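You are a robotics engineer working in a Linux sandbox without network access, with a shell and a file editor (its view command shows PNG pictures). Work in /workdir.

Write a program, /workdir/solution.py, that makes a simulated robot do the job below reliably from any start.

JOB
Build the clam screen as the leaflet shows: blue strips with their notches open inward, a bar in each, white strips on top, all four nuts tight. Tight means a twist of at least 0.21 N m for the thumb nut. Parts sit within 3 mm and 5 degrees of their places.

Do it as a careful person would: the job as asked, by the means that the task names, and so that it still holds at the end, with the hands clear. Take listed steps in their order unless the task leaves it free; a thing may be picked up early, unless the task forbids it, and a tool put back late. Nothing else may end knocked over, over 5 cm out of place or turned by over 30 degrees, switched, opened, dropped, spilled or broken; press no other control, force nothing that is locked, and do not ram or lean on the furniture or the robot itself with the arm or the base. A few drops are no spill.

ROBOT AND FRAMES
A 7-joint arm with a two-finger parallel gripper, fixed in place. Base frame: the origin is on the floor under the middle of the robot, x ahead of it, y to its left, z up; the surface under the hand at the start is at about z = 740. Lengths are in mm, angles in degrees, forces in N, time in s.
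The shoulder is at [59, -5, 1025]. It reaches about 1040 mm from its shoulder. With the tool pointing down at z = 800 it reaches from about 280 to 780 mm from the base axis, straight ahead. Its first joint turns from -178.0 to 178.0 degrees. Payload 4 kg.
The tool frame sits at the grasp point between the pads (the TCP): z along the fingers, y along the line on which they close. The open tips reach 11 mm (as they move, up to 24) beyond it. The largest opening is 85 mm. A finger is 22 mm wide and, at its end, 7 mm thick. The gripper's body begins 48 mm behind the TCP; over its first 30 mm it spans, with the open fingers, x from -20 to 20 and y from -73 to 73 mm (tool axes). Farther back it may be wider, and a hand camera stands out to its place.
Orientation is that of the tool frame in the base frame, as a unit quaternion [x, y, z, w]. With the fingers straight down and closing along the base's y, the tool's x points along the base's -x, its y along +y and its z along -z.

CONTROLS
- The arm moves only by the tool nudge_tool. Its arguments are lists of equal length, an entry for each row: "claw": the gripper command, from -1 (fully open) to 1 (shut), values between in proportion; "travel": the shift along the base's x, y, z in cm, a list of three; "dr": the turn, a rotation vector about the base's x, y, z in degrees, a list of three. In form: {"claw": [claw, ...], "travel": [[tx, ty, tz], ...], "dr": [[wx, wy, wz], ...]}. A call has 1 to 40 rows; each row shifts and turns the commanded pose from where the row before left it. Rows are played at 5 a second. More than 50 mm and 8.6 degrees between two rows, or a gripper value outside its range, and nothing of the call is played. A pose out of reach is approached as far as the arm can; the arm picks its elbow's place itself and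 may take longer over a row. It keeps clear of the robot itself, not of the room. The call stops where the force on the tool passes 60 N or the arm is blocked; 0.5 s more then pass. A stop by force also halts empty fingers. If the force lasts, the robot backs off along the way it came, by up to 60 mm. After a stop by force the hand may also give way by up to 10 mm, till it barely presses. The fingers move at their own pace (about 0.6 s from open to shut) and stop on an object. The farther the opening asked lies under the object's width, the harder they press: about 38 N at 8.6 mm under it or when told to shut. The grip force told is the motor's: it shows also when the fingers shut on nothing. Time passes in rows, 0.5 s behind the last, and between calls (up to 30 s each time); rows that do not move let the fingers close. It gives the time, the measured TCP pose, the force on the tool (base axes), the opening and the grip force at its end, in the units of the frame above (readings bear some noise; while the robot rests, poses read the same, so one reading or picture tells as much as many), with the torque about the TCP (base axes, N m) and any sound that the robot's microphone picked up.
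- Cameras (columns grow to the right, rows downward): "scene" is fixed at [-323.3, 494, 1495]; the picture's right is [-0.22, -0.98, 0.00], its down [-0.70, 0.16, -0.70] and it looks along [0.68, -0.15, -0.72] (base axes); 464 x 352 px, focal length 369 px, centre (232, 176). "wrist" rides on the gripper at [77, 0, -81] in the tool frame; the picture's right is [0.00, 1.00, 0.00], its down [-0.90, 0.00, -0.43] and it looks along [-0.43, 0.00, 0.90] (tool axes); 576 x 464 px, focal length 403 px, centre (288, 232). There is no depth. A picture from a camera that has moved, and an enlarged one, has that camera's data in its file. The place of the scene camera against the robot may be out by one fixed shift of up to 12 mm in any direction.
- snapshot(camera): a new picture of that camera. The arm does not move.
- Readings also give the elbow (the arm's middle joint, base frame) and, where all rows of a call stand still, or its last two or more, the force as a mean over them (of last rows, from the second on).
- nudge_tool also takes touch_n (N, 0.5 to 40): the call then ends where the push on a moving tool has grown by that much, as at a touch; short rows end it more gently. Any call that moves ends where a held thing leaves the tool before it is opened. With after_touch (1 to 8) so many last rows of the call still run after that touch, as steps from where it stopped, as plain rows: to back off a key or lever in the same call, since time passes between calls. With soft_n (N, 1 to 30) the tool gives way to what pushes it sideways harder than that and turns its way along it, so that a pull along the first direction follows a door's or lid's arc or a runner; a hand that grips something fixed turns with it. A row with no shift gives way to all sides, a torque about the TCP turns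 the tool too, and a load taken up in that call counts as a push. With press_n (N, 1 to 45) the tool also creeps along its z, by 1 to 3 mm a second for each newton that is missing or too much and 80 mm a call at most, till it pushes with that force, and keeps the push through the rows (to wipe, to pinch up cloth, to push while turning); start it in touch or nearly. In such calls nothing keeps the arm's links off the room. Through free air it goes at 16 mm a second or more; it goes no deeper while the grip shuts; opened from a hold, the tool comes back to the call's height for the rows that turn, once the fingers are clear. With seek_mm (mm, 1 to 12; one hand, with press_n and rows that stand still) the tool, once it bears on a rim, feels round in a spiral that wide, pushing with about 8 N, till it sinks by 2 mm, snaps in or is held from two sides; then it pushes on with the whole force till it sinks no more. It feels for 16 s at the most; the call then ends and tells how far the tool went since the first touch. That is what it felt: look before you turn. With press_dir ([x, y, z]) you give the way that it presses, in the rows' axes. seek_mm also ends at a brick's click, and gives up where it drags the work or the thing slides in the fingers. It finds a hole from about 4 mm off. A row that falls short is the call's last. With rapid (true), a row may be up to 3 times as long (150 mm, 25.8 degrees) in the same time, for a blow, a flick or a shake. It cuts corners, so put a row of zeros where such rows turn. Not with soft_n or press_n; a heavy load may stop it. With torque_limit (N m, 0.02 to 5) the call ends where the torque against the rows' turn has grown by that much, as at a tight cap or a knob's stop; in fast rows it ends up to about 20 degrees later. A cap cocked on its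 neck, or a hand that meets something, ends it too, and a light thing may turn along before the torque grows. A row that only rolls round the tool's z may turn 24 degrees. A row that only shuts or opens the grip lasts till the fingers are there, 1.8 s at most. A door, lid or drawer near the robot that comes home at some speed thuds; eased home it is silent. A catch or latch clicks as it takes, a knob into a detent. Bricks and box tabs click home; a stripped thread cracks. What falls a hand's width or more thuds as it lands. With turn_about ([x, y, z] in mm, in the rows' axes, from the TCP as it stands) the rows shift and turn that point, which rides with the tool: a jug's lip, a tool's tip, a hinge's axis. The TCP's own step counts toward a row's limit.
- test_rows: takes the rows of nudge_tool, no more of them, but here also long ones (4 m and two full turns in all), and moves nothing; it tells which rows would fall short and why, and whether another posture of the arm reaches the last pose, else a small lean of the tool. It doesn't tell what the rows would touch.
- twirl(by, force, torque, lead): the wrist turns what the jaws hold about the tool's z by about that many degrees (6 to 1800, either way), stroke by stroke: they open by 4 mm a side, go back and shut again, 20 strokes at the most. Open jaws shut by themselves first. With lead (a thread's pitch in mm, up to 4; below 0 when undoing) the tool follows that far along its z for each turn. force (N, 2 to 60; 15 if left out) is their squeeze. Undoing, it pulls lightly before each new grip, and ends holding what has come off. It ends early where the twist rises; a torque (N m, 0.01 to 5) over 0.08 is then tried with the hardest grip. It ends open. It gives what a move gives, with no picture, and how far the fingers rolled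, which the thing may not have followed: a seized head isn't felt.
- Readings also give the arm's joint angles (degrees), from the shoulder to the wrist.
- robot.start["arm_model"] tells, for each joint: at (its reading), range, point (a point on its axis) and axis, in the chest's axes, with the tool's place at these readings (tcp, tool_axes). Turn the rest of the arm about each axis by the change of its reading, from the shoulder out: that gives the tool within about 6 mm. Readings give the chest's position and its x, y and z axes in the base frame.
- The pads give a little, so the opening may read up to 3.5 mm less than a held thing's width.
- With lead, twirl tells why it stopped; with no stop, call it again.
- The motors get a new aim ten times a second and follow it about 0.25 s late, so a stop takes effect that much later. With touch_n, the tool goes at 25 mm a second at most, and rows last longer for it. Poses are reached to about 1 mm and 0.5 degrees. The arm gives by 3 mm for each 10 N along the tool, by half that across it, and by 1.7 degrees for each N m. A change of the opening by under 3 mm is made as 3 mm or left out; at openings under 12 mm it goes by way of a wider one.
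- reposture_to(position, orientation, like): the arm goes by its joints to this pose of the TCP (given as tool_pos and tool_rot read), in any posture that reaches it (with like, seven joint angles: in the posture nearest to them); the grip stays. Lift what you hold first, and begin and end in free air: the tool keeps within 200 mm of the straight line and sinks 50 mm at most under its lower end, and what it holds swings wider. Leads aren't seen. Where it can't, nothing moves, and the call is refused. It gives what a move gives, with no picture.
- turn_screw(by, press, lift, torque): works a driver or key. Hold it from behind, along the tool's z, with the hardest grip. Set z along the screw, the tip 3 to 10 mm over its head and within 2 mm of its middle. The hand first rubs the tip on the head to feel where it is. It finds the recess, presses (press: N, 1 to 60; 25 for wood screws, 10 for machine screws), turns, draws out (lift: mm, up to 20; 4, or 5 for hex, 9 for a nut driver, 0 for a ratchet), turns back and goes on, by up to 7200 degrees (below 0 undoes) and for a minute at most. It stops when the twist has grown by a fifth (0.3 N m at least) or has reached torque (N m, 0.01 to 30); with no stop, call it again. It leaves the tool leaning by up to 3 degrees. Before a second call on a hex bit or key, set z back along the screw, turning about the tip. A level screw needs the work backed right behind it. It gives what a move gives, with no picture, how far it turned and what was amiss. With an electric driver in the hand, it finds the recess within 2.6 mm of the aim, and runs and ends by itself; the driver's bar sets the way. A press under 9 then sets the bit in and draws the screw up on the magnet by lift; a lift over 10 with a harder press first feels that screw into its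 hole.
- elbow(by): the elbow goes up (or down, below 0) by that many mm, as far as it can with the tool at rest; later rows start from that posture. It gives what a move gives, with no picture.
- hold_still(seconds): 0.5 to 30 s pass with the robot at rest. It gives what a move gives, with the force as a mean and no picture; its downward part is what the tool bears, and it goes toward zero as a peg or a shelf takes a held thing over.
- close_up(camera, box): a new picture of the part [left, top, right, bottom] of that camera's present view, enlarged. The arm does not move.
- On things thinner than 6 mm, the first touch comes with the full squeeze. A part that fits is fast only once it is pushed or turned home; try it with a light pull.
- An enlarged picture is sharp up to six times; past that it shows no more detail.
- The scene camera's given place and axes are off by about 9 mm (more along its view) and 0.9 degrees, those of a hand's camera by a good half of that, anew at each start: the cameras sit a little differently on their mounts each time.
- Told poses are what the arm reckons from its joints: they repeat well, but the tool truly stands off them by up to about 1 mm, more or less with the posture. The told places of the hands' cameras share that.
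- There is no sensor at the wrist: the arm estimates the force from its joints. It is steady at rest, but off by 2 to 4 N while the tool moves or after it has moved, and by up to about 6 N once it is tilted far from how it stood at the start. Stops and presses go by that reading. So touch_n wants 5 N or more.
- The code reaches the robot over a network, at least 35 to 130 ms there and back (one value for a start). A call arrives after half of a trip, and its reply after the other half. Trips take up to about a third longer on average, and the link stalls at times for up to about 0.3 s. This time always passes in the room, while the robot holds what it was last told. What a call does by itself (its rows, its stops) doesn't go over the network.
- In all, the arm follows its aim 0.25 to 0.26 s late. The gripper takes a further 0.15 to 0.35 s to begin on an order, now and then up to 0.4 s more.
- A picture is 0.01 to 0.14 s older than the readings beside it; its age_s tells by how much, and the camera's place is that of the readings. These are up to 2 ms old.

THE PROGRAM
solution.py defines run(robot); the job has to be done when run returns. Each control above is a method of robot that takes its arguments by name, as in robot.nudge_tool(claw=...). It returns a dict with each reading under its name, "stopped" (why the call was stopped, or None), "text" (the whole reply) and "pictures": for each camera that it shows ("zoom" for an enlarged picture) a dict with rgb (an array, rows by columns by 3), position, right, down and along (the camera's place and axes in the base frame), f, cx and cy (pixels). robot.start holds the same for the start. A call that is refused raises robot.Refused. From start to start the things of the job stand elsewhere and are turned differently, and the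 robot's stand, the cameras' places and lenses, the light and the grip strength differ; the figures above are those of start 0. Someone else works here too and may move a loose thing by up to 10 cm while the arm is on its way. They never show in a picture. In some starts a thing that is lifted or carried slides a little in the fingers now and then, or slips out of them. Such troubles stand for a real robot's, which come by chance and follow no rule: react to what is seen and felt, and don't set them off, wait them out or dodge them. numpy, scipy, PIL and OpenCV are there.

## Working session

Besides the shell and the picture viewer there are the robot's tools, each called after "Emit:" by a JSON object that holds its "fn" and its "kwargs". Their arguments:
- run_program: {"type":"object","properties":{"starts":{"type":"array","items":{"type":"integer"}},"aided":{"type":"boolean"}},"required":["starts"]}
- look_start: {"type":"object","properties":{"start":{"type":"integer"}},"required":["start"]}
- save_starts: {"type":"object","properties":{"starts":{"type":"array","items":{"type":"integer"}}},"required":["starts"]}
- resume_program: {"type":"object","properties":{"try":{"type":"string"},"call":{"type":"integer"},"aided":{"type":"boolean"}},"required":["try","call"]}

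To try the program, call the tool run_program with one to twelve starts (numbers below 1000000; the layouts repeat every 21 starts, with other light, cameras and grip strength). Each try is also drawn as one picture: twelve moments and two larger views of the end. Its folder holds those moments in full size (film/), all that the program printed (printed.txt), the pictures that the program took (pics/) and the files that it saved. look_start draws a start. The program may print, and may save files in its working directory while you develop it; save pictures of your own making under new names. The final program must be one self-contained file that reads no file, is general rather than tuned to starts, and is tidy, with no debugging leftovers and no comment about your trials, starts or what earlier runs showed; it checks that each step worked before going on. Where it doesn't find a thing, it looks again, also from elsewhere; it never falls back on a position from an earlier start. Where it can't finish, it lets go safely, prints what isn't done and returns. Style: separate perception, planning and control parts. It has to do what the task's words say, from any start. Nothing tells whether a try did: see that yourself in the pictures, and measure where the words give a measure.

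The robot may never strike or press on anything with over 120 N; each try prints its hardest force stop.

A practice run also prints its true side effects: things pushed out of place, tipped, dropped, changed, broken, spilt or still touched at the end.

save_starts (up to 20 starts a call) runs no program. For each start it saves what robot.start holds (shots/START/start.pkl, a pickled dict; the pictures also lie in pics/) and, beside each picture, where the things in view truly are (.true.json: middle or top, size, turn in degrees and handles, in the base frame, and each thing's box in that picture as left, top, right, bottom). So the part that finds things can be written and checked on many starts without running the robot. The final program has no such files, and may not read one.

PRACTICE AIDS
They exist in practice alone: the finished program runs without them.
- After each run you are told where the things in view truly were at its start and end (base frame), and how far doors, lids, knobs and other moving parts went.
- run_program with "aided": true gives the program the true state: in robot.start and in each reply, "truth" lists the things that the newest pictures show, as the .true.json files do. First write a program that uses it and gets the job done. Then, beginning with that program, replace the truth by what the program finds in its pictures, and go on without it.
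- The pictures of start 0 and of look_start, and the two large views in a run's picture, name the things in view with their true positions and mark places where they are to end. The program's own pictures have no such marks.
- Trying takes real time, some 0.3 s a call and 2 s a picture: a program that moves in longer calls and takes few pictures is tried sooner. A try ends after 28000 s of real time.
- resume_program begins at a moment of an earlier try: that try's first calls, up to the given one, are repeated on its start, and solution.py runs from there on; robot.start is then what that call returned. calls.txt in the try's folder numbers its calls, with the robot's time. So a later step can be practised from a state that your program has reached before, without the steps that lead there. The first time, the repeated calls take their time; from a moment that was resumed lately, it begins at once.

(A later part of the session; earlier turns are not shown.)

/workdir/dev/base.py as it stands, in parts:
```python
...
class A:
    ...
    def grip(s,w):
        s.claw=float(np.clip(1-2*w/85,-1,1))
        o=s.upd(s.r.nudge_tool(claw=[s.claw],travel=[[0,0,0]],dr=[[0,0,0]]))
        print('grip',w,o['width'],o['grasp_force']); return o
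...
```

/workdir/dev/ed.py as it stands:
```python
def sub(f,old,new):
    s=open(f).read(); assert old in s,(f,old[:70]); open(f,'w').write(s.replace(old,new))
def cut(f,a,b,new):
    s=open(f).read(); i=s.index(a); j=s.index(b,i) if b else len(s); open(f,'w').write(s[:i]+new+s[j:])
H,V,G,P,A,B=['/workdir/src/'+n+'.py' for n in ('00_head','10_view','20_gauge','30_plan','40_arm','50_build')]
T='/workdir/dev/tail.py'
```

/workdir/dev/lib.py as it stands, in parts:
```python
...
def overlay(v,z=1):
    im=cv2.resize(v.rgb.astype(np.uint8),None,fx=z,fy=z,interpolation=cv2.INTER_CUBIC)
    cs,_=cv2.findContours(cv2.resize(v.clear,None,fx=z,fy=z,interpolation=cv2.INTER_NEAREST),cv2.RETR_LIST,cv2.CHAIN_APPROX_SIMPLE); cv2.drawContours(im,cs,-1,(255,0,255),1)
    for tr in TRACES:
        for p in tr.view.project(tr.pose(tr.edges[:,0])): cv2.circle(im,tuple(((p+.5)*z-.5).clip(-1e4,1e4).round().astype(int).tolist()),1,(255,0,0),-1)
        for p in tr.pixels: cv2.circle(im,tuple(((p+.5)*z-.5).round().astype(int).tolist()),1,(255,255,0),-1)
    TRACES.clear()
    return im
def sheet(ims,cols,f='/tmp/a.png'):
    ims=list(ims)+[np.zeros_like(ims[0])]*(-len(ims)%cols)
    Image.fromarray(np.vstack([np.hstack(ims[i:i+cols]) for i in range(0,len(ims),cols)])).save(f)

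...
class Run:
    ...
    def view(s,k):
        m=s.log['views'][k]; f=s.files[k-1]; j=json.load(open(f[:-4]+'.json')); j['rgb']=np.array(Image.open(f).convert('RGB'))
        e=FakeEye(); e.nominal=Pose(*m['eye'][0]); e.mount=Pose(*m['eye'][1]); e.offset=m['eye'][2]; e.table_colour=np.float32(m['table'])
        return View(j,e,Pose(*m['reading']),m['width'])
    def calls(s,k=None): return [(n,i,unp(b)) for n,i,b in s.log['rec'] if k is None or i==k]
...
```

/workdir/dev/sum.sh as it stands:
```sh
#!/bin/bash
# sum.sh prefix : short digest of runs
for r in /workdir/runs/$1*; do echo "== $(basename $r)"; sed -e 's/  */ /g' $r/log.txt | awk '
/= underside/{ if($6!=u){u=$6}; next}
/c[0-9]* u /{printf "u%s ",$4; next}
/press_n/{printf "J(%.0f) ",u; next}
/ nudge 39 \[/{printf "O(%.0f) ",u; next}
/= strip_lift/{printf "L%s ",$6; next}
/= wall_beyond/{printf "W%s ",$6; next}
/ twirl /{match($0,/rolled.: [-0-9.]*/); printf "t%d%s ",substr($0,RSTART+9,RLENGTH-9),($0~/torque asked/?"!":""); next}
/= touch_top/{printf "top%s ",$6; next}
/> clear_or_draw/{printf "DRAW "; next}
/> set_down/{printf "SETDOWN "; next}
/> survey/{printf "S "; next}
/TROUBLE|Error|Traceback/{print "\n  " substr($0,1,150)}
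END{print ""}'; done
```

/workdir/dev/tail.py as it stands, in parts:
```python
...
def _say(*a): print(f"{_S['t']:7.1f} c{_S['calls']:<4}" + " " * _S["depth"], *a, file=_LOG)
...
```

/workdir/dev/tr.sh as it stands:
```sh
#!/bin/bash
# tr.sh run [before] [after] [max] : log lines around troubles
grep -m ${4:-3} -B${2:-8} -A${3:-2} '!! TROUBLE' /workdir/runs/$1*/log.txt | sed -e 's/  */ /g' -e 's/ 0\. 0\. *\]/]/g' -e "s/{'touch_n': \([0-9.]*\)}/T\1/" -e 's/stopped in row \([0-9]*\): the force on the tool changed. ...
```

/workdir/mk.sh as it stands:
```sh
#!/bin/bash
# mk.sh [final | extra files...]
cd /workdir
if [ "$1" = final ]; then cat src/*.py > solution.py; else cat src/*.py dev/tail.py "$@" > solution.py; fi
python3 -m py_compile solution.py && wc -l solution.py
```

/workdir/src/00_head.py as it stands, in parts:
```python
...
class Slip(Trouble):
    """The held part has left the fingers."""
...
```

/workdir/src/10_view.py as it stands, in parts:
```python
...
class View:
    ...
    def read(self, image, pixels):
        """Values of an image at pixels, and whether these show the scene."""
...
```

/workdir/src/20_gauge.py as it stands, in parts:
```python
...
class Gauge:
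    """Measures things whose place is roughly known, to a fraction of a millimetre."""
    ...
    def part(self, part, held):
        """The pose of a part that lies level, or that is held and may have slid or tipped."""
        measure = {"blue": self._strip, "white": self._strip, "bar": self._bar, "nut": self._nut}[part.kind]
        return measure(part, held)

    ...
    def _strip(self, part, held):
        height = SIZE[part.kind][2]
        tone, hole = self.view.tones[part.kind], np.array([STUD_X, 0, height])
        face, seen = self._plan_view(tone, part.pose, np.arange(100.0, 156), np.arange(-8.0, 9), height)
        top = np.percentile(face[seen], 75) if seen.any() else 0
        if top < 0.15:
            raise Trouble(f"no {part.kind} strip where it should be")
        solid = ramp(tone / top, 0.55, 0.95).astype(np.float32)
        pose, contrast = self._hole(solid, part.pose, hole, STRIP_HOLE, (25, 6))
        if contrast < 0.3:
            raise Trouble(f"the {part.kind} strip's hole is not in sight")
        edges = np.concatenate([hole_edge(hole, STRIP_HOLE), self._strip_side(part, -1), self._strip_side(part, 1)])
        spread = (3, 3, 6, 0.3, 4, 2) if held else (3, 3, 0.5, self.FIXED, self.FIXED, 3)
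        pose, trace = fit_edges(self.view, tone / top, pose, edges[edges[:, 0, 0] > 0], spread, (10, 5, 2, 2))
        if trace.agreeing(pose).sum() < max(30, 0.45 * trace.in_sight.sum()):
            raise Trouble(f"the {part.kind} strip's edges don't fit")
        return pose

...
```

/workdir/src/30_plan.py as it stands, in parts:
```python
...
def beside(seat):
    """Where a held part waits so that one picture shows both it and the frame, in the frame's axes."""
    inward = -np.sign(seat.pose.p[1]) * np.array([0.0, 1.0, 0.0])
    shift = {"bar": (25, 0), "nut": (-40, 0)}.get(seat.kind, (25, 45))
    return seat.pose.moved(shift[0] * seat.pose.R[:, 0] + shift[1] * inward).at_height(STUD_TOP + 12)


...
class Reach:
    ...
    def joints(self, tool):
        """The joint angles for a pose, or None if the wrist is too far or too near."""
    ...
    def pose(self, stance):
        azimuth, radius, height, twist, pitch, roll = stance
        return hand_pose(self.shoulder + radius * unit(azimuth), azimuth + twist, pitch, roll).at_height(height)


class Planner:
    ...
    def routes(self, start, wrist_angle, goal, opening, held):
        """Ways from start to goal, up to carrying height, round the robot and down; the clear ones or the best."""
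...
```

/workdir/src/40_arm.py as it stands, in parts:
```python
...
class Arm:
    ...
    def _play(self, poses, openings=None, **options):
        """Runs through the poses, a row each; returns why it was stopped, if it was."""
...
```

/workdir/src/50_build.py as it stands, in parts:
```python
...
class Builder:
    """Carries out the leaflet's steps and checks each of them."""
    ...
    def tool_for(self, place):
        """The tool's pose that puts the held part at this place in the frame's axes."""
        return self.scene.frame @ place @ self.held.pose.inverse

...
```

Emit:
{"fn": "run_program", "kwargs": {"starts": [4209,4213,4229,3001,4206,2027,3008,3050]}}

```text
start 4209: the program ran to its end; ended at 1331 s after 423 calls; force stops 0; side effects: none; picture: runs/050_start4209/film.png
truly, at the start (base frame, mm): screen frame middle [439.0, 386.0, 769.0], turned -130.0 degrees; steel bar middle [113.0, 683.0, 750.0], turned -34.0 degrees; steel bar middle [136.0, 664.0, 750.0], turned -34.0 degrees; steel bar middle [161.0, 648.0, 750.0], turned -34.0 degrees; steel bar middle [188.0, 634.0, 750.0], turned -34.0 degrees; steel bar middle [213.0, 617.0, 750.0], turned -34.0 degrees; steel bar middle [236.0, 598.0, 750.0], turned -34.0 degrees; steel bar middle [259.0, 579.0, 750.0], turned -34.0 degrees; steel bar middle [285.0, 563.0, 750.0], turned -34.0 degrees; notched strip middle [602.0, 284.0, 748.0], turned 54.0 degrees; clamp strip middle [660.0, 116.0, 745.0], turned 48.0 degrees; notched strip middle [632.0, 171.0, 748.0], turned 45.0 degrees; clamp strip middle [765.0, 38.0, 745.0], turned -145.0 degrees; thumb nut middle [147.0, 485.0, 748.0], turned -91.0 degrees; thumb nut middle [496.0, 108.0, 748.0], turned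 -113.0 degrees; thumb nut middle [184.0, 413.0, 748.0], turned -154.0 degrees
truly, at the end (base frame, mm): screen frame middle [440.0, 387.0, 769.0], turned -129.0 degrees; steel bar middle [508.0, 471.0, 770.0], turned -129.0 degrees; steel bar middle [488.0, 447.0, 770.0], turned -129.0 degrees; steel bar middle [469.0, 423.0, 770.0], turned -129.0 degrees; steel bar middle [430.0, 375.0, 770.0], turned -129.0 degrees; steel bar middle [450.0, 399.0, 770.0], turned -129.0 degrees; steel bar middle [411.0, 351.0, 770.0], turned -129.0 degrees; steel bar middle [371.0, 303.0, 770.0], turned -129.0 degrees; steel bar middle [391.0, 327.0, 770.0], turned -129.0 degrees; notched strip middle [373.0, 441.0, 768.0], turned 51.0 degrees; clamp strip middle [374.0, 441.0, 780.0], turned 51.0 degrees; notched strip middle [507.0, 334.0, 768.0], turned -129.0 degrees; clamp strip middle [506.0, 334.0, 780.0], turned 51.0 degrees; thumb nut middle [464.0, 552.0, 794.0], turned -137.0 degrees; thumb nut middle [416.0, 223.0, 794.0], turned -108.0 degrees; thumb nut middle [284.0, 330.0, 794.0], turned -179.0 degrees
troubles: 0

start 4213: the program ran to its end; ended at 1364 s after 428 calls; force stops 0; side effects: none; picture: runs/050_start4213/film.png
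truly, at the start (base frame, mm): screen frame middle [523.0, 55.0, 769.0], turned -90.0 degrees; steel bar middle [522.0, 502.0, 750.0], turned -79.0 degrees; steel bar middle [525.0, 472.0, 750.0], turned -79.0 degrees; steel bar middle [532.0, 443.0, 750.0], turned -79.0 degrees; steel bar middle [541.0, 414.0, 750.0], turned -79.0 degrees; steel bar middle [547.0, 385.0, 750.0], turned -79.0 degrees; steel bar middle [550.0, 355.0, 750.0], turned -79.0 degrees; steel bar middle [553.0, 325.0, 750.0], turned -79.0 degrees; steel bar middle [560.0, 296.0, 750.0], turned -79.0 degrees; notched strip middle [420.0, -174.0, 748.0], turned 12.0 degrees; clamp strip middle [434.0, -297.0, 745.0], turned 1.0 degrees; notched strip middle [472.0, -380.0, 748.0], turned -168.0 degrees; clamp strip middle [533.0, -473.0, 745.0], turned -177.0 degrees; thumb nut middle [325.0, 192.0, 748.0], turned -56.0 degrees; thumb nut middle [389.0, 183.0, 748.0], turned 68.0 degrees; thumb nut middle [304.0, 369.0, 748.0], turned -50.0 degrees
truly, at the end (base frame, mm): screen frame middle [522.0, 57.0, 769.0], turned -90.0 degrees; steel bar middle [522.0, 165.0, 770.0], turned -90.0 degrees; steel bar middle [521.0, 134.0, 770.0], turned -90.0 degrees; steel bar middle [523.0, 11.0, 770.0], turned -90.0 degrees; steel bar middle [522.0, -20.0, 770.0], turned -90.0 degrees; steel bar middle [521.0, 72.0, 770.0], turned -90.0 degrees; steel bar middle [522.0, 104.0, 770.0], turned -90.0 degrees; steel bar middle [522.0, 42.0, 770.0], turned -90.0 degrees; steel bar middle [523.0, -51.0, 770.0], turned -90.0 degrees; notched strip middle [437.0, 57.0, 768.0], turned 90.0 degrees; clamp strip middle [438.0, 57.0, 780.0], turned 90.0 degrees; notched strip middle [608.0, 58.0, 768.0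], turned -90.0 degrees; clamp strip middle [608.0, 58.0, 780.0], turned 90.0 degrees; thumb nut middle [608.0, -85.0, 794.0], turned -102.0 degrees; thumb nut middle [438.0, -87.0, 794.0], turned 48.0 degrees; thumb nut middle [436.0, 199.0, 794.0], turned -98.0 degrees
troubles: 0

start 4229: the program ran to its end; ended at 1409 s after 454 calls; force stops 0; side effects: none; picture: runs/050_start4229/film.png
truly, at the start (base frame, mm): screen frame middle [403.0, 526.0, 769.0], turned -54.0 degrees; steel bar middle [-30.0, 767.0, 750.0], turned -60.0 degrees; steel bar middle [-18.0, 740.0, 750.0], turned -60.0 degrees; steel bar middle [-2.0, 714.0, 750.0], turned -60.0 degrees; steel bar middle [16.0, 690.0, 750.0], turned -60.0 degrees; steel bar middle [32.0, 664.0, 750.0], turned -60.0 degrees; steel bar middle [44.0, 637.0, 750.0], turned -60.0 degrees; steel bar middle [56.0, 609.0, 750.0], turned -60.0 degrees; steel bar middle [73.0, 584.0, 750.0], turned -60.0 degrees; notched strip middle [483.0, 295.0, 748.0], turned 47.0 degrees; clamp strip middle [575.0, 194.0, 745.0], turned -120.0 degrees; notched strip middle [510.0, 253.0, 748.0], turned 44.0 degrees; clamp strip middle [761.0, 213.0, 745.0], turned 37.0 degrees; thumb nut middle [366.0, 305.0, 748.0], turned 74.0 degrees; thumb nut middle [285.0, 401.0, 748.0], turned 76.0 degrees; thumb nut middle [210.0, 414.0, 748.0], turned -39.0 degrees
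truly, at the end (base frame, mm): screen frame middle [380.0, 509.0, 769.0], turned -34.0 degrees; steel bar middle [290.0, 569.0, 770.0], turned 146.0 degrees; steel bar middle [315.0, 552.0, 770.0], turned -34.0 degrees; steel bar middle [341.0, 534.0, 770.0], turned -34.0 degrees; steel bar middle [366.0, 517.0, 770.0], turned 146.0 degrees; steel bar middle [393.0, 500.0, 770.0], turned -34.0 degrees; steel bar middle [418.0, 483.0, 770.0], turned -34.0 degrees; steel bar middle [470.0, 449.0, 770.0], turned -34.0 degrees; steel bar middle [444.0, 466.0, 770.0], turned -34.0 degrees; notched strip middle [332.0, 438.0, 768.0], turned 146.0 degrees; clamp strip middle [331.0, 439.0, 780.0], turned -34.0 degrees; notched strip middle [428.0, 580.0, 768.0], turned -34.0 degrees; clamp strip middle [426.0, 580.0, 780.0], turned 146.0 degrees; thumb nut middle [213.0, 519.0, 794.0], turned 103.0 degrees; thumb nut middle [546.0, 500.0, 794.0], turned 56.0 degrees; thumb nut middle [451.0, 359.0, 794.0], turned -61.0 degrees
troubles: 0

start 3001: the program ran to its end; ended at 1388 s after 463 calls; force stops 0; side effects: none; picture: runs/050_start3001/film.png
truly, at the start (base frame, mm): screen frame middle [374.0, 489.0, 769.0], turned -135.0 degrees; steel bar middle [94.0, 765.0, 750.0], turned -34.0 degrees; steel bar middle [118.0, 746.0, 750.0], turned -34.0 degrees; steel bar middle [143.0, 730.0, 750.0], turned -34.0 degrees; steel bar middle [170.0, 716.0, 750.0], turned -34.0 degrees; steel bar middle [195.0, 699.0, 750.0], turned -34.0 degrees; steel bar middle [218.0, 680.0, 750.0], turned -34.0 degrees; steel bar middle [241.0, 661.0, 750.0], turned -34.0 degrees; steel bar middle [267.0, 645.0, 750.0], turned -34.0 degrees; notched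 strip middle [547.0, 215.0, 748.0], turned 45.0 degrees; clamp strip middle [628.0, 156.0, 745.0], turned 40.0 degrees; notched strip middle [591.0, 194.0, 748.0], turned 44.0 degrees; clamp strip middle [763.0, 93.0, 745.0], turned 11.0 degrees; thumb nut middle [493.0, 312.0, 748.0], turned 141.0 degrees; thumb nut middle [309.0, 231.0, 748.0], turned 70.0 degrees; thumb nut middle [435.0, 182.0, 748.0], turned 75.0 degrees
truly, at the end (base frame, mm): screen frame middle [355.0, 467.0, 769.0], turned -127.0 degrees; steel bar middle [421.0, 554.0, 770.0], turned -127.0 degrees; steel bar middle [402.0, 529.0, 770.0], turned 53.0 degrees; steel bar middle [365.0, 480.0, 770.0], turned 53.0 degrees; steel bar middle [346.0, 455.0, 770.0], turned 53.0 degrees; steel bar middle [309.0, 406.0, 770.0], turned 53.0 degrees; steel bar middle [327.0, 430.0, 770.0], turned 53.0 degrees; steel bar middle [290.0, 381.0, 770.0], turned 53.0 degrees; notched strip middle [288.0, 518.0, 768.0], turned 53.0 degrees; clamp strip middle [287.0, 518.0, 780.0], turned 53.0 degrees; notched strip middle [424.0, 416.0, 768.0], turned -127.0 degrees; clamp strip middle [424.0, 416.0, 780.0], turned 53.0 degrees; thumb nut middle [202.0, 404.0, 794.0], turned 175.0 degrees; thumb nut middle [509.0, 530.0, 794.0], turned 143.0 degrees; thumb nut middle [337.0, 301.0, 794.0], turned 80.0 degrees; leaflet middle [644.0, 621.0, 873.0], turned -45.0 degrees
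troubles: 2

start 4206: the program ran to its end; ended at 1501 s after 494 calls; force stops 0; side effects: none; picture: runs/050_start4206/film.png
truly, at the start (base frame, mm): screen frame middle [613.0, 460.0, 769.0], turned -60.0 degrees; steel bar middle [198.0, 666.0, 750.0], turned -28.0 degrees; steel bar middle [223.0, 650.0, 750.0], turned -28.0 degrees; steel bar middle [251.0, 637.0, 750.0], turned -28.0 degrees; steel bar middle [279.0, 626.0, 750.0], turned -28.0 degrees; steel bar middle [306.0, 613.0, 750.0], turned -28.0 degrees; steel bar middle [331.0, 597.0, 750.0], turned -28.0 degrees; steel bar middle [356.0, 581.0, 750.0], turned -28.0 degrees; steel bar middle [384.0, 568.0, 750.0], turned -28.0 degrees; notched strip middle [727.0, 266.0, 748.0], turned 46.0 degrees; clamp strip middle [874.0, 230.0, 745.0], turned 45.0 degrees; notched strip middle [837.0, 259.0, 748.0], turned -135.0 degrees; clamp strip middle [899.0, 156.0, 745.0], turned 41.0 degrees; thumb nut middle [482.0, 321.0, 748.0], turned -93.0 degrees; thumb nut middle [558.0, 264.0, 748.0], turned -56.0 degrees; thumb nut middle [556.0, 184.0, 748.0], turned 130.0 degrees
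truly, at the end (base frame, mm): screen frame middle [527.0, 358.0, 769.0], turned -46.0 degrees; steel bar middle [452.0, 436.0, 770.0], turned -46.0 degrees; steel bar middle [538.0, 347.0, 770.0], turned -46.0 degrees; steel bar middle [516.0, 369.0, 770.0], turned -46.0 degrees; steel bar middle [581.0, 303.0, 770.0], turned -46.0 degrees; steel bar middle [602.0, 280.0, 770.0], turned -46.0 degrees; steel bar middle [473.0, 414.0, 770.0], turned -46.0 degrees; steel bar middle [495.0, 392.0, 770.0], turned -46.0 degrees; steel bar middle [560.0, 325.0, 770.0], turned -46.0 degrees; notched strip middle [465.0, 299.0, 768.0], turned 134.0 degrees; clamp strip middle [465.0, 299.0, 780.0], turned 134.0 degrees; notched strip middle [589.0, 417.0, 768.0], turned -46.0 degrees; clamp strip middle [588.0, 417.0, 780.0], turned -46.0 degrees; thumb nut middle [489.0, 520.0, 794.0], turned -90.0 degrees; thumb nut middle [367.0, 402.0, 794.0], turned 4.0 degrees; thumb nut middle [565.0, 196.0, 794.0], turned 99.0 degrees
troubles: 1

start 2027: the program ran to its end; ended at 1384 s after 431 calls; force stops 0; side effects: none; picture: runs/050_start2027/film.png
truly, at the start (base frame, mm): screen frame middle [412.0, 419.0, 769.0], turned -41.0 degrees; steel bar middle [124.0, 764.0, 750.0], turned -42.0 degrees; steel bar middle [144.0, 742.0, 750.0], turned -42.0 degrees; steel bar middle [167.0, 722.0, 750.0], turned -42.0 degrees; steel bar middle [192.0, 705.0, 750.0], turned -42.0 degrees; steel bar middle [214.0, 685.0, 750.0], turned -42.0 degrees; steel bar middle [234.0, 663.0, 750.0], turned -42.0 degrees; steel bar middle [255.0, 641.0, 750.0], turned -42.0 degrees; steel bar middle [278.0, 622.0, 750.0], turned -42.0 degrees; notched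 strip middle [574.0, 271.0, 748.0], turned 45.0 degrees; clamp strip middle [662.0, 152.0, 745.0], turned 46.0 degrees; notched strip middle [572.0, 183.0, 748.0], turned 50.0 degrees; clamp strip middle [733.0, 85.0, 745.0], turned 45.0 degrees; thumb nut middle [117.0, 564.0, 748.0], turned 89.0 degrees; thumb nut middle [234.0, 378.0, 748.0], turned 150.0 degrees; thumb nut middle [366.0, 227.0, 748.0], turned -167.0 degrees
truly, at the end (base frame, mm): screen frame middle [412.0, 417.0, 769.0], turned -42.0 degrees; steel bar middle [331.0, 490.0, 770.0], turned 138.0 degrees; steel bar middle [355.0, 469.0, 770.0], turned 138.0 degrees; steel bar middle [378.0, 448.0, 770.0], turned 138.0 degrees; steel bar middle [401.0, 427.0, 770.0], turned -42.0 degrees; steel bar middle [424.0, 407.0, 770.0], turned -42.0 degrees; steel bar middle [446.0, 386.0, 770.0], turned -42.0 degrees; steel bar middle [469.0, 365.0, 770.0], turned -42.0 degrees; steel bar middle [492.0, 344.0, 770.0], turned -42.0 degrees; notched strip middle [355.0, 354.0, 768.0], turned 138.0 degrees; clamp strip middle [355.0, 354.0, 780.0], turned 138.0 degrees; notched strip middle [470.0, 480.0, 768.0], turned -42.0 degrees; clamp strip middle [468.0, 480.0, 780.0], turned -42.0 degrees; thumb nut middle [249.0, 450.0, 794.0], turned 58.0 degrees; thumb nut middle [363.0, 576.0, 794.0], turned -149.0 degrees; thumb nut middle [461.0, 258.0, 794.0], turned -39.0 degrees
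troubles: 0

start 3008: the program ran to its end; ended at 1386 s after 429 calls; force stops 0; side effects: none; picture: runs/050_start3008/film.png
truly, at the start (base frame, mm): screen frame middle [421.0, 483.0, 769.0], turned -35.0 degrees; steel bar middle [37.0, 735.0, 750.0], turned -16.0 degrees; steel bar middle [65.0, 724.0, 750.0], turned -16.0 degrees; steel bar middle [94.0, 717.0, 750.0], turned -16.0 degrees; steel bar middle [124.0, 712.0, 750.0], turned -16.0 degrees; steel bar middle [153.0, 704.0, 750.0], turned -16.0 degrees; steel bar middle [181.0, 693.0, 750.0], turned -16.0 degrees; steel bar middle [209.0, 682.0, 750.0], turned -16.0 degrees; steel bar middle [238.0, 676.0, 750.0], turned -16.0 degrees; notched strip middle [527.0, 264.0, 748.0], turned 46.0 degrees; clamp strip middle [594.0, 177.0, 745.0], turned 44.0 degrees; notched strip middle [541.0, 204.0, 748.0], turned 43.0 degrees; clamp strip middle [660.0, 57.0, 745.0], turned -116.0 degrees; thumb nut middle [351.0, 260.0, 748.0], turned 152.0 degrees; thumb nut middle [251.0, 303.0, 748.0], turned 0.0 degrees; thumb nut middle [340.0, 334.0, 748.0], turned -124.0 degrees
truly, at the end (base frame, mm): screen frame middle [420.0, 484.0, 769.0], turned -35.0 degrees; steel bar middle [331.0, 546.0, 770.0], turned -35.0 degrees; steel bar middle [357.0, 528.0, 770.0], turned -35.0 degrees; steel bar middle [382.0, 511.0, 770.0], turned -35.0 degrees; steel bar middle [408.0, 493.0, 770.0], turned -35.0 degrees; steel bar middle [433.0, 475.0, 770.0], turned -35.0 degrees; steel bar middle [458.0, 457.0, 770.0], turned -35.0 degrees; steel bar middle [483.0, 439.0, 770.0], turned -35.0 degrees; steel bar middle [509.0, 422.0, 770.0], turned -35.0 degrees; notched strip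 middle [371.0, 414.0, 768.0], turned 145.0 degrees; clamp strip middle [371.0, 415.0, 780.0], turned -35.0 degrees; notched strip middle [470.0, 553.0, 768.0], turned -35.0 degrees; clamp strip middle [469.0, 553.0, 780.0], turned -35.0 degrees; thumb nut middle [488.0, 332.0, 794.0], turned -68.0 degrees; thumb nut middle [254.0, 497.0, 794.0], turned -161.0 degrees; thumb nut middle [352.0, 636.0, 794.0], turned -78.0 degrees
troubles: 0

start 3050: the program ran to its end; ended at 1447 s after 454 calls; force stops 0; side effects: none; picture: runs/050_start3050/film.png
truly, at the start (base frame, mm): screen frame middle [421.0, 483.0, 769.0], turned -35.0 degrees; steel bar middle [37.0, 735.0, 750.0], turned -16.0 degrees; steel bar middle [65.0, 724.0, 750.0], turned -16.0 degrees; steel bar middle [94.0, 717.0, 750.0], turned -16.0 degrees; steel bar middle [124.0, 712.0, 750.0], turned -16.0 degrees; steel bar middle [153.0, 704.0, 750.0], turned -16.0 degrees; steel bar middle [181.0, 693.0, 750.0], turned -16.0 degrees; steel bar middle [209.0, 682.0, 750.0], turned -16.0 degrees; steel bar middle [238.0, 676.0, 750.0], turned -16.0 degrees; notched strip middle [527.0, 264.0, 748.0], turned 46.0 degrees; clamp strip middle [594.0, 177.0, 745.0], turned 44.0 degrees; notched strip middle [541.0, 204.0, 748.0], turned 43.0 degrees; clamp strip middle [660.0, 57.0, 745.0], turned -116.0 degrees; thumb nut middle [351.0, 260.0, 748.0], turned 152.0 degrees; thumb nut middle [251.0, 303.0, 748.0], turned 0.0 degrees; thumb nut middle [340.0, 334.0, 748.0], turned -124.0 degrees
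truly, at the end (base frame, mm): screen frame middle [423.0, 479.0, 769.0], turned -34.0 degrees; steel bar middle [358.0, 522.0, 770.0], turned -34.0 degrees; steel bar middle [333.0, 540.0, 770.0], turned -34.0 degrees; steel bar middle [384.0, 505.0, 770.0], turned -34.0 degrees; steel bar middle [410.0, 488.0, 770.0], turned -34.0 degrees; steel bar middle [436.0, 470.0, 770.0], turned -34.0 degrees; steel bar middle [461.0, 452.0, 770.0], turned -34.0 degrees; steel bar middle [486.0, 434.0, 770.0], turned -34.0 degrees; steel bar middle [513.0, 418.0, 770.0], turned -34.0 degrees; notched strip middle [375.0, 408.0, 768.0], turned 145.0 degrees; clamp strip middle [374.0, 409.0, 780.0], turned -34.0 degrees; notched strip middle [471.0, 549.0, 768.0], turned -34.0 degrees; clamp strip middle [470.0, 549.0, 780.0], turned -34.0 degrees; thumb nut middle [589.0, 468.0, 794.0], turned 39.0 degrees; thumb nut middle [492.0, 328.0, 794.0], turned -78.0 degrees; thumb nut middle [257.0, 490.0, 794.0], turned -148.0 degrees
troubles: 0
```

```bash
cd /workdir && bash dev/sum.sh 050; cat runs/050*/printed.txt
```

```text
== 050_start2027
S O(50) u19.8 L0.71 O(49) u19.6 L0.38 u25.5 W4.50 u24.8 W4.25 u25.1 W4.25 u26.1 W4.25 u25.9 W4.25 u24.9 W4.25 u24.9 W3.75 u25.8 W4.25 O(49) u35.0 L0.89 O(49) u36.0 L1.70 u51.3 t940 t720 t501! J(56) u50.4 t910 t900 t411! u50.9 t910 t900 t372! u51.4 t910 t720 t541! 
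== 050_start3001
S DRAW DRAW O(49) O(35) u20.2 L1.64 O(49) O(39) u19.1 L0.32 u25.3 W3.50 u25.1 W4.00 u25.0 W3.25 u25.2 W3.75 u25.0 W3.50 u25.1 W4.00 u25.2 W4.00 u25.5 W4.00 O(50) O(35) u34.8 L1.72 
   499.1 c329 !! TROUBLE part pic79 the white strip's hole is not in sight
O(49) u35.1 L0.30 u51.3 t870 t900 t447! J(58) u51.4 t940 t900 t321! u52.2 t930 t900 t336! 
   1177.4 c434 !! TROUBLE part pic98 no nut where it should be
u51.6 t980 t900 t310! 
== 050_start3008
S O(49) O(34) u20.6 L1.73 O(50) u20.0 L1.02 u25.3 W3.50 u25.4 W4.00 u25.3 W4.25 u25.9 W4.00 u26.0 W4.00 u26.2 W4.50 u24.7 W4.25 u25.7 W4.50 O(50) u35.8 L1.90 O(50) u34.8 L0.51 u51.4 t910 t890 t378! u51.0 t890 t720 t553! u51.1 t900 t720 t500 t1! u51.1 t870 t720 t592! 
== 050_start3050
S O(50) O(35) u20.9 L1.66 O(49) u19.7 L0.90 u25.9 W3.25 u24.9 W3.25 u24.8 W3.25 u25.1 W4.00 u25.1 W3.75 u25.1 W3.75 u25.2 W3.25 u25.2 W3.00 O(49) O(40) u35.3 L2.30 top0.60 top0.60 O(49) O(36) u35.5 L1.30 J(57) u49.0 t910 t890 t336! u51.1 t890 t900 t412! u52.8 t900 t720 t553! J(56) u50.9 t870 t900 t413! 
== 050_start4206
S DRAW SETDOWN DRAW 
   117.0 c70 !! TROUBLE part pic21 no nut where it should be
DRAW SETDOWN DRAW SETDOWN DRAW SETDOWN DRAW O(51) u19.8 L0.67 O(49) O(35) u19.6 L0.18 u25.0 W4.00 u25.1 W3.25 u25.4 W2.75 u25.1 W3.50 u25.3 W4.00 u25.0 W3.75 u25.1 W4.00 u26.2 W3.75 O(49) u35.6 L1.58 O(49) u35.7 L1.74 J(58) u51.3 t910 t900 t361! u52.0 t870 t720 t593! u52.6 t910 t900 t372! u51.2 t880 t900 t373! 
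== 050_start4209
S O(49) u19.5 L1.88 O(50) u19.3 L0.74 u25.7 W4.00 u25.8 W4.00 u25.1 W3.75 u25.5 W3.75 u24.7 W3.75 u25.7 W4.00 u24.8 W4.25 u25.7 W3.75 O(48) O(36) O(36) u34.4 L1.37 O(50) O(40) u35.3 L1.76 u51.1 t890 t710 t552! u50.8 t920 t900 t336! u51.3 t930 t720 t515! u50.8 t980 t720 t499! 
== 050_start4213
S O(50) u19.2 L0.62 O(49) u18.9 L0.26 u25.5 W4.00 u26.3 W3.50 u24.8 W4.00 u24.9 W4.00 u25.1 W2.75 u24.7 W3.50 u24.9 W3.25 u26.0 W4.25 O(48) u34.1 L1.65 O(50) O(38) u35.0 L0.93 u51.5 t940 t720 t514! u51.3 t930 t890 t372! u50.9 t950 t900 t335! u51.1 t950 t900 t334! 
== 050_start4229
S DRAW O(48) O(33) u18.8 L2.36 top1.30 top0.90 O(49) u20.2 L0.25 u25.3 W4.25 u25.7 W4.50 u25.2 W4.00 u26.1 W4.00 u25.0 W3.50 u24.9 W3.75 u26.4 W3.75 u26.6 W4.25 O(49) O(35) u35.4 L1.89 O(50) u35.2 L1.78 u51.0 t930 t900 t321! u51.7 t890 t900 t372! u52.2 t930 t900 t328! J(57) u51.2 t870 t900 t412! 
troubles: 0
troubles: 2
troubles: 0
troubles: 0
troubles: 1
troubles: 0
troubles: 0
troubles: 0
```

View /workdir/runs/050_start3001/film.png

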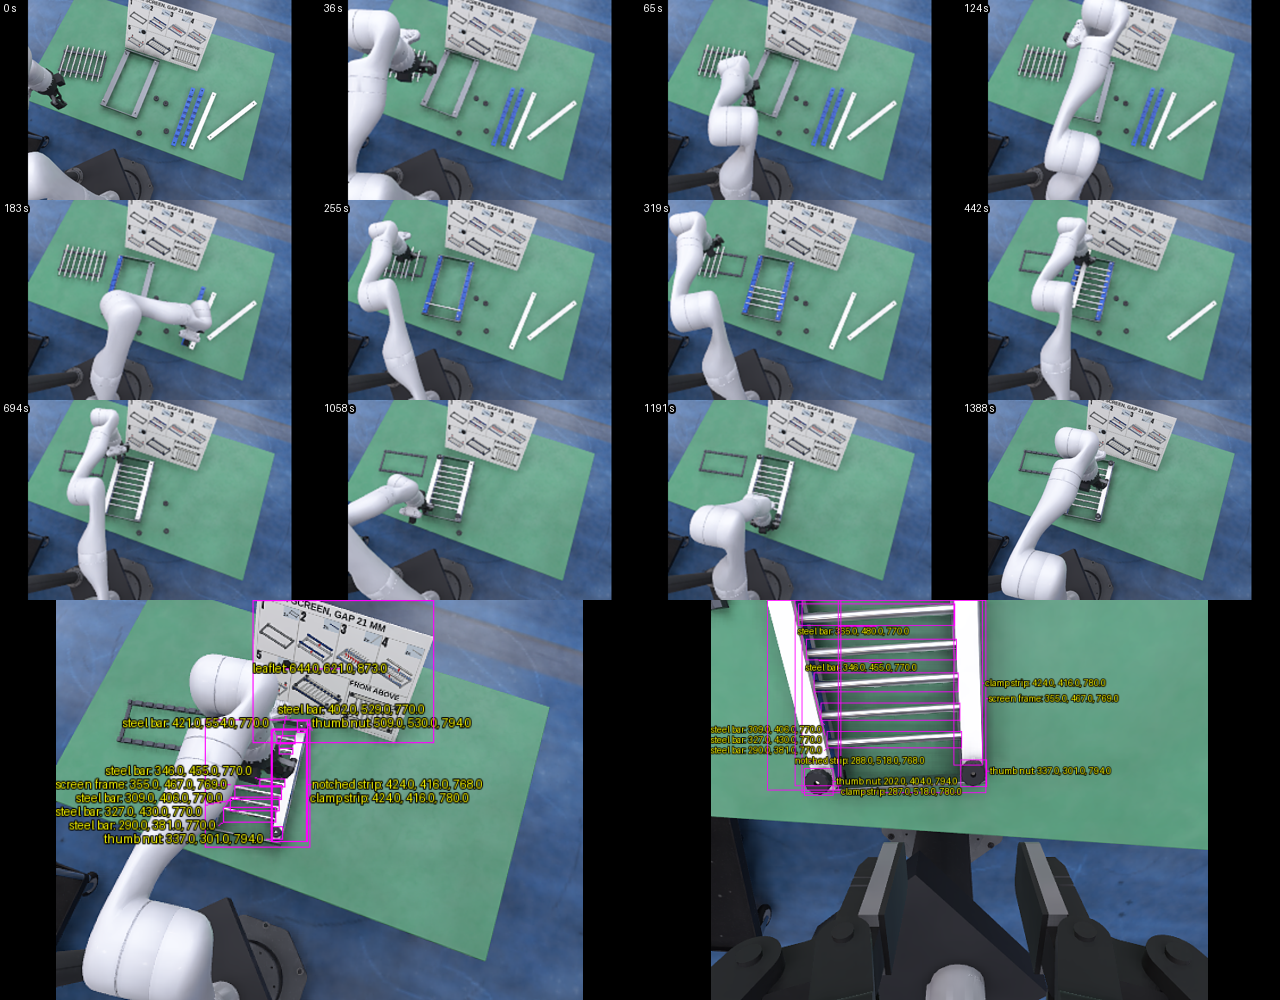

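```bash
cd /workdir && ls runs/050_start3001/film; cat > /tmp/q.py <<'E'
exec(open('/workdir/dev/lib.py').read())
r=Run('050_start3001'); s=Run('050_start4206')
f=sorted(glob.glob('/workdir/runs/050_start3001/film/*'))[9]
ims=[r.view(79).rgb,r.view(98).rgb,s.view(21).rgb,np.array(Image.open(f).convert('RGB').crop((100,60,260,220)).resize((576,464),Image.BICUBIC))]
sheet([i.astype(np.uint8) for i in ims],2)
E
python3 /tmp/q.py; bash dev/tr.sh 050_start3001 6 14 2>&1 | cut -c1-170 | grep -v nudge | head -50
```

```text
00_0s.png
01_36s.png
02_65s.png
03_124s.png
04_183s.png
05_255s.png
06_319s.png
07_442s.png
08_694s.png
09_1058s.png
10_1191s.png
11_1388s.png
 497.1 c327 grip [68.73 0.37 27.32] [-0.05 13.36 -0.02]
 497.1 c327 = gauge_held pic78 None
 497.1 c327 = work_down pic78 True
 497.1 c327 = underside pic78 47.83
 497.1 c327 = underside pic78 47.83
 499.1 c329 !! TROUBLE part pic79 the white strip's hole is not in sight
 499.1 c329 > recover the white strip's hole is not in sight 
 499.1 c329 > fit 1
 499.1 c329 > find_frame 
 499.1 c329 > spot_frame 
 502.8 c332 = frame pic80 [355.25 468.12 740. 52.79]
 502.8 c332 > line_up 
 506.6 c335 = part pic81 [402.51 463.72 809.54 53.08 0.23 -0.04]
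 506.6 c335 grip [68.58 0.37 26.84] [-0.07 13.82 -0.03]
 506.6 c335 = gauge_held pic81 None
 506.6 c335 = frame pic81 [355.62 467.02 740. 52.78]
 506.6 c335 > seat_strip 
 506.6 c335 > hover 61.50 
--
 1173.0 c431 = grasp pic97 [nut[309.38 231.05 740. 0.]w0,pick[ 1.98 0. 26.35][-0. -7. 0.] o44]
 1173.0 c431 > pick [nut[309.38 231.05 740. 0.]w0] nut[143. -85. 51.5 0.]w0 
 1173.0 c431 = grasp pic97 [nut[309.38 231.05 740. 0.]w0,pick[ 1.98 0. 26.35][-0. -7. 0.] o44]
 1173.0 c431 > close_on pick[ 1.98 0. 26.35][-0. -7. 0.] o44 
 1177.4 c434 !! TROUBLE part pic98 no nut where it should be
 1177.4 c434 > recover no nut where it should be 
 1177.4 c434 > fit 1
 1177.4 c434 > find_frame 
 1177.4 c434 > spot_frame 
 1181.9 c437 = frame pic99 [356.02 467.15 740. 53.05]
 1181.9 c437 > fetch nut[143. -85. 51.5 0.]w0 
 1181.9 c437 > find nut[143. -85. 51.5 0.]w0 
 1181.9 c437 = grasp pic99 [nut[309.38 231.05 740. 0.]w0,pick[ 1.98 0. 26.35][-0. -7. 0.] o44]
 1181.9 c437 > look_for nut[309.38 231.05 740. 0.]w0 
 1184.6 c440 = grasp pic100 [nut[264.13 276.76 740. 0.]w0,pick[ 1.98 0. 26.35][-0. -7. 0.] o44]
 1184.6 c440 > pick [nut[264.13 276.76 740. 0.]w0] nut[143. -85. 51.5 0.]w0 
 1184.6 c440 = grasp pic100 [nut[264.13 276.76 740. 0.]w0,pick[ 1.98 0. 26.35][-0. -7. 0.] o44]
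```

View /tmp/a.png

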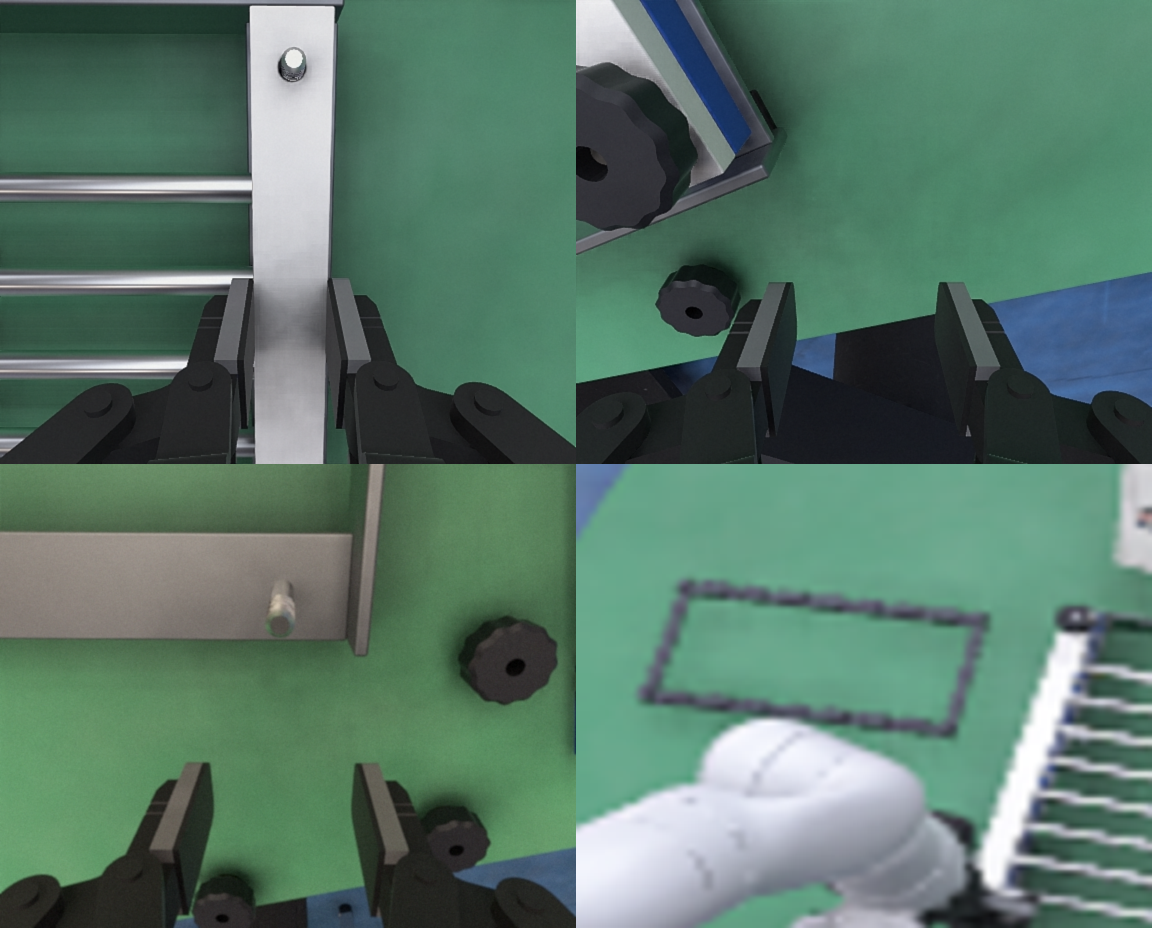

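```bash
cd /workdir && grep -l "hole is not in sight" runs/0[3-5]*/log.txt | while read f; do echo $f $(grep -c "TROUBLE.*hole is not in sight" $f); done; cat > dev/t_hole.py <<'E'
exec(open('/workdir/dev/lib.py').read())
_h=Gauge._hole; C=[]
def h(self,*a):
    r=_h(self,*a); C.append(r[1]); return r
Gauge._hole=h
for d in sorted(glob.glob('/workdir/runs/'+sys.argv[1]+'*')):
    r=Run(d.split('/')[-1]); out=[]
    for n,i,(a,k) in r.calls():
        if n=='part' and a[0].kind in('blue','white','nut'):
            C.clear()
            try: Gauge(r.view(i)).part(*a,**k); ok=''
            except Trouble: ok='!'
            out.append(f"{a[0].kind[0]}{a[0].pose.p[2]-740:.0f}:{C[0] if C else -1:.2f}{ok}")
    print(d[-9:],' '.join(out))
E
python3 dev/t_hole.py 050
```

```text
runs/030_start348/log.txt 1
runs/036_start138/log.txt 3
runs/049_start136/log.txt 1
runs/050_start3001/log.txt 1
start2027 b0:0.87 b69:0.88 b49:0.87 b35:0.59 b0:0.87 b69:0.88 b49:0.86 b36:0.61 w0:0.87 w69:0.89 w49:0.90 w35:0.56 w0:0.85 w68:0.90 w49:0.88 w35:0.53 n0:0.52 n70:0.52 n52:0.49 n0:0.50 n70:0.49 n52:0.49 n0:0.50 n70:0.53 n52:0.48 n0:0.50 n70:0.51 n52:0.50
start3001 b0:0.87 b68:0.88 b49:0.88 b36:0.54 b33:0.52 b0:0.87 b68:0.82 b49:0.87 b40:0.83 b35:0.58 w0:0.88 w69:0.87 w49:0.87 w37:0.51 w35:0.47 w0:0.86 w70:0.89 w49:0.80 w35:0.30! w69:0.87 w50:0.77 w36:0.31 n0:0.56 n70:0.21 n52:0.51 n0:0.54 n69:0.48 n52:0.51 n0:0.55 n70:0.52 n52:0.54 n0:-0.00! n0:0.52 n70:0.58 n52:0.60
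start3008 b0:0.88 b70:0.88 b49:0.88 b39:0.83 b34:0.62 b0:0.87 b70:0.88 b50:0.89 b36:0.56 w0:0.86 w69:0.89 w50:0.84 w36:0.49 w0:0.87 w69:0.90 w50:0.89 w35:0.56 n0:0.50 n69:0.45 n52:0.49 n0:0.56 n70:0.46 n52:0.49 n0:0.48 n69:0.52 n52:0.50 n0:0.56 n70:0.45 n52:0.49
start3050 b0:0.85 b69:0.86 b49:0.86 b37:0.63 b35:0.59 b0:0.86 b69:0.87 b49:0.86 b35:0.62 w0:0.87 w69:0.87 w49:0.88 w42:0.55 w36:0.45 w0:0.87 w69:0.90 w49:0.89 w38:0.68 w36:0.63 n0:0.54 n69:0.51 n52:0.52 n0:0.48 n70:0.45 n52:0.53 n0:0.52 n70:0.55 n52:0.53 n0:0.48 n69:0.44 n52:0.55
start4206 n0:0.47 n0:-0.00! n0:0.48 n0:0.47 n0:0.51 b0:0.86 b70:0.87 b50:0.86 b35:0.58 b0:0.88 b70:0.88 b50:0.88 b37:0.52 b35:0.46 w0:0.80 w69:0.91 w49:0.85 w36:0.59 w0:0.84 w70:0.90 w49:0.86 w35:0.59 n0:0.46 n69:0.42 n52:0.45 n0:0.49 n69:0.43 n52:0.47 n0:0.46 n70:0.45 n52:0.48 n0:0.49 n70:0.44 n52:0.45
start4209 b0:0.88 b69:0.88 b49:0.87 b35:0.58 b0:0.86 b69:0.87 b49:0.86 b36:0.55 w0:0.87 w69:0.89 w49:0.89 w37:0.52 w36:0.53 w36:0.52 w0:0.85 w69:0.89 w49:0.88 w41:0.56 w36:0.53 n0:0.52 n69:0.37 n52:0.49 n0:0.53 n69:0.42 n52:0.48 n0:0.53 n70:0.46 n52:0.51 n0:0.49 n70:0.58 n52:0.57
start4213 b0:0.87 b69:0.89 b49:0.87 b35:0.60 b0:0.87 b69:0.91 b50:0.87 b35:0.60 w0:0.90 w69:0.91 w49:0.88 w35:0.60 w0:0.86 w69:0.90 w49:0.90 w40:0.69 w35:0.66 n0:0.59 n69:0.53 n52:0.54 n0:0.52 n70:0.55 n52:0.55 n0:0.55 n69:0.52 n52:0.56 n0:0.57 n69:0.60 n52:0.57
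start4229 b0:0.85 b70:0.84 b49:0.87 b37:0.53 b33:0.53 b0:0.84 b69:0.85 b49:0.84 b35:0.52 w0:0.87 w70:0.89 w49:0.88 w38:0.48 w35:0.47 w0:0.84 w69:0.87 w49:0.87 w35:0.47 n0:0.57 n69:0.51 n52:0.52 n0:0.55 n69:0.49 n52:0.54 n0:0.54 n70:0.46 n52:0.53 n0:0.64 n70:0.45 n52:0.54
```

```bash
cd /workdir && cat > /tmp/q.py <<'E'
exec(open('/workdir/dev/lib.py').read())
_f=cv2.filter2D; M=[]
def f(*a,**k):
    r=_f(*a,**k); M.append(r); return r
cv2.filter2D=f
for d in sorted(glob.glob('/workdir/runs/050*')):
    r=Run(d.split('/')[-1]); out=[]
    for n,i,(a,k) in r.calls():
        if n=='part' and a[0].kind in('blue','white','nut') and k['held']:
            M.clear()
            try: Gauge(r.view(i)).part(*a,**k); ok=''
            except Trouble: ok='!'
            c=M[1]*(M[0]>0.97); p=np.unravel_index(c.argmax(),c.shape); I,J=np.indices(c.shape)
            c2=c[np.hypot(I-p[0],J-p[1])>12].max()
            if a[0].pose.p[2]<785 or a[0].kind=='nut': out.append(f"{a[0].kind[0]}{i}:{c.max():.2f}/{c2:.2f}{ok}")
    print(d[-9:],' '.join(out))
r=Run('050_start3001'); ims=[]
for n,i,(a,k) in r.calls():
    if n=='part' and a[0].kind=='nut' and k['held']:
        v=r.view(i); Gauge(v).part(*a,**k); ims.append(overlay(v,2)[450:850,376:776])
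sheet(ims,4)
E
python3 /tmp/q.py
```

```text
start2027 b22:0.59/0.27 b28:0.61/0.25 w66:0.56/0.28 w72:0.53/0.29 n76:0.52/0.07 n80:0.49/0.08 n84:0.53/0.08 n88:0.51/0.08
start3001 b26:0.54/0.26 b27:0.52/0.22 b33:0.83/0.16 b34:0.58/0.23 w72:0.51/0.25 w73:0.47/0.25 w79:0.30/0.30! w83:0.31/0.29 n87:0.21/0.04 n91:0.48/0.07 n95:0.52/0.07 n102:0.58/0.08
start3008 b22:0.83/0.15 b23:0.62/0.23 b29:0.56/0.26 w67:0.49/0.35 w73:0.56/0.28 n77:0.45/0.07 n81:0.46/0.08 n85:0.52/0.08 n89:0.45/0.08
start3050 b22:0.63/0.27 b23:0.59/0.30 b29:0.62/0.27 w67:0.55/0.28 w68:0.45/0.37 w74:0.68/0.27 w75:0.63/0.29 n79:0.51/0.08 n83:0.45/0.10 n87:0.55/0.08 n91:0.44/0.08
start4206 b35:0.58/0.26 b41:0.52/0.26 b42:0.46/0.44 w80:0.59/0.42 w86:0.59/0.39 n90:0.42/0.08 n94:0.43/0.08 n98:0.45/0.08 n102:0.44/0.06
start4209 b22:0.58/0.23 b28:0.55/0.25 w66:0.52/0.25 w67:0.53/0.29 w68:0.52/0.28 w74:0.56/0.31 w75:0.53/0.28 n79:0.37/0.05 n83:0.42/0.07 n87:0.46/0.08 n91:0.58/0.08
start4213 b22:0.60/0.27 b28:0.60/0.27 w66:0.60/0.30 w72:0.69/0.19 w73:0.66/0.22 n77:0.53/0.09 n81:0.55/0.08 n85:0.52/0.07 n89:0.60/0.08
start4229 b24:0.53/0.24 b25:0.53/0.25 b31:0.52/0.31 w69:0.48/0.26 w70:0.47/0.27 w76:0.47/0.30 n80:0.51/0.09 n84:0.49/0.08 n88:0.46/0.08 n92:0.45/0.09
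```

View /tmp/a.png

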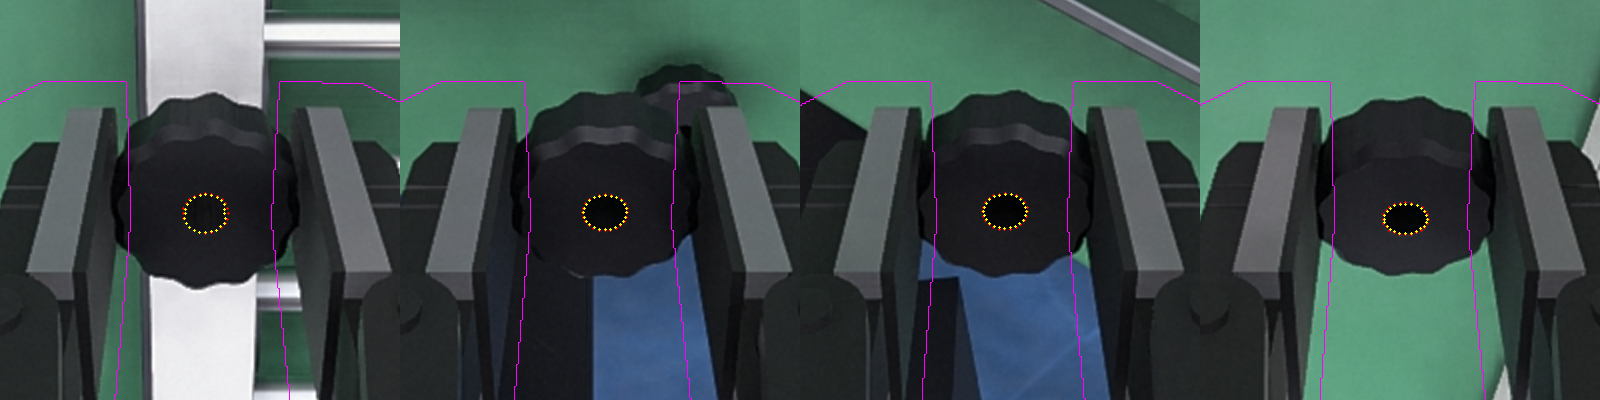

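```bash
cd /workdir && cat > /tmp/e.py <<'E'
exec(open('/workdir/dev/ed.py').read())
sub(G,'''        if contrast < 0.3:
''','''        if contrast < (0.2 if held else 0.3):  # a held strip may have a bright stud in its hole
''')
E
python3 /tmp/e.py; cat > dev/keep/x16.py <<'E'

_lu = Builder.line_up; _DROP = dict(n=0, done=set())
_seats = seats
def seats(): return [s for s in _seats() if s.kind != "bar"]
def _line_up(self):
    key = len(self.todo)
    if key not in _DROP["done"] and self.held.kind == "nut":
        _DROP["done"].add(key); arm = self.arm; _DROP["n"] += 1 + int(self.arm.pose.p[0]) % 3
        route = next(self.planner.routes(arm.aim, arm.joints[6], self.tool_for(beside(self.seat)), arm.width, self.held))
        r = (5, 8, 3, 6, 4, 7, 9)[_DROP["n"] % 7]; route = (route + route[-1:] * 9)[:r + 1]
        arm._play(route, [0] * (r - 2) + [arm.width + 14] * 3); arm.grip(0); _say("EXP drop", self.held.kind, r)
        raise Slip("test drop")
    _lu(self)
Builder.line_up = _line_up
Builder.tighten = lambda self, seat: None
E
./mk.sh dev/keep/x16.py
```

```text
2366 solution.py
```

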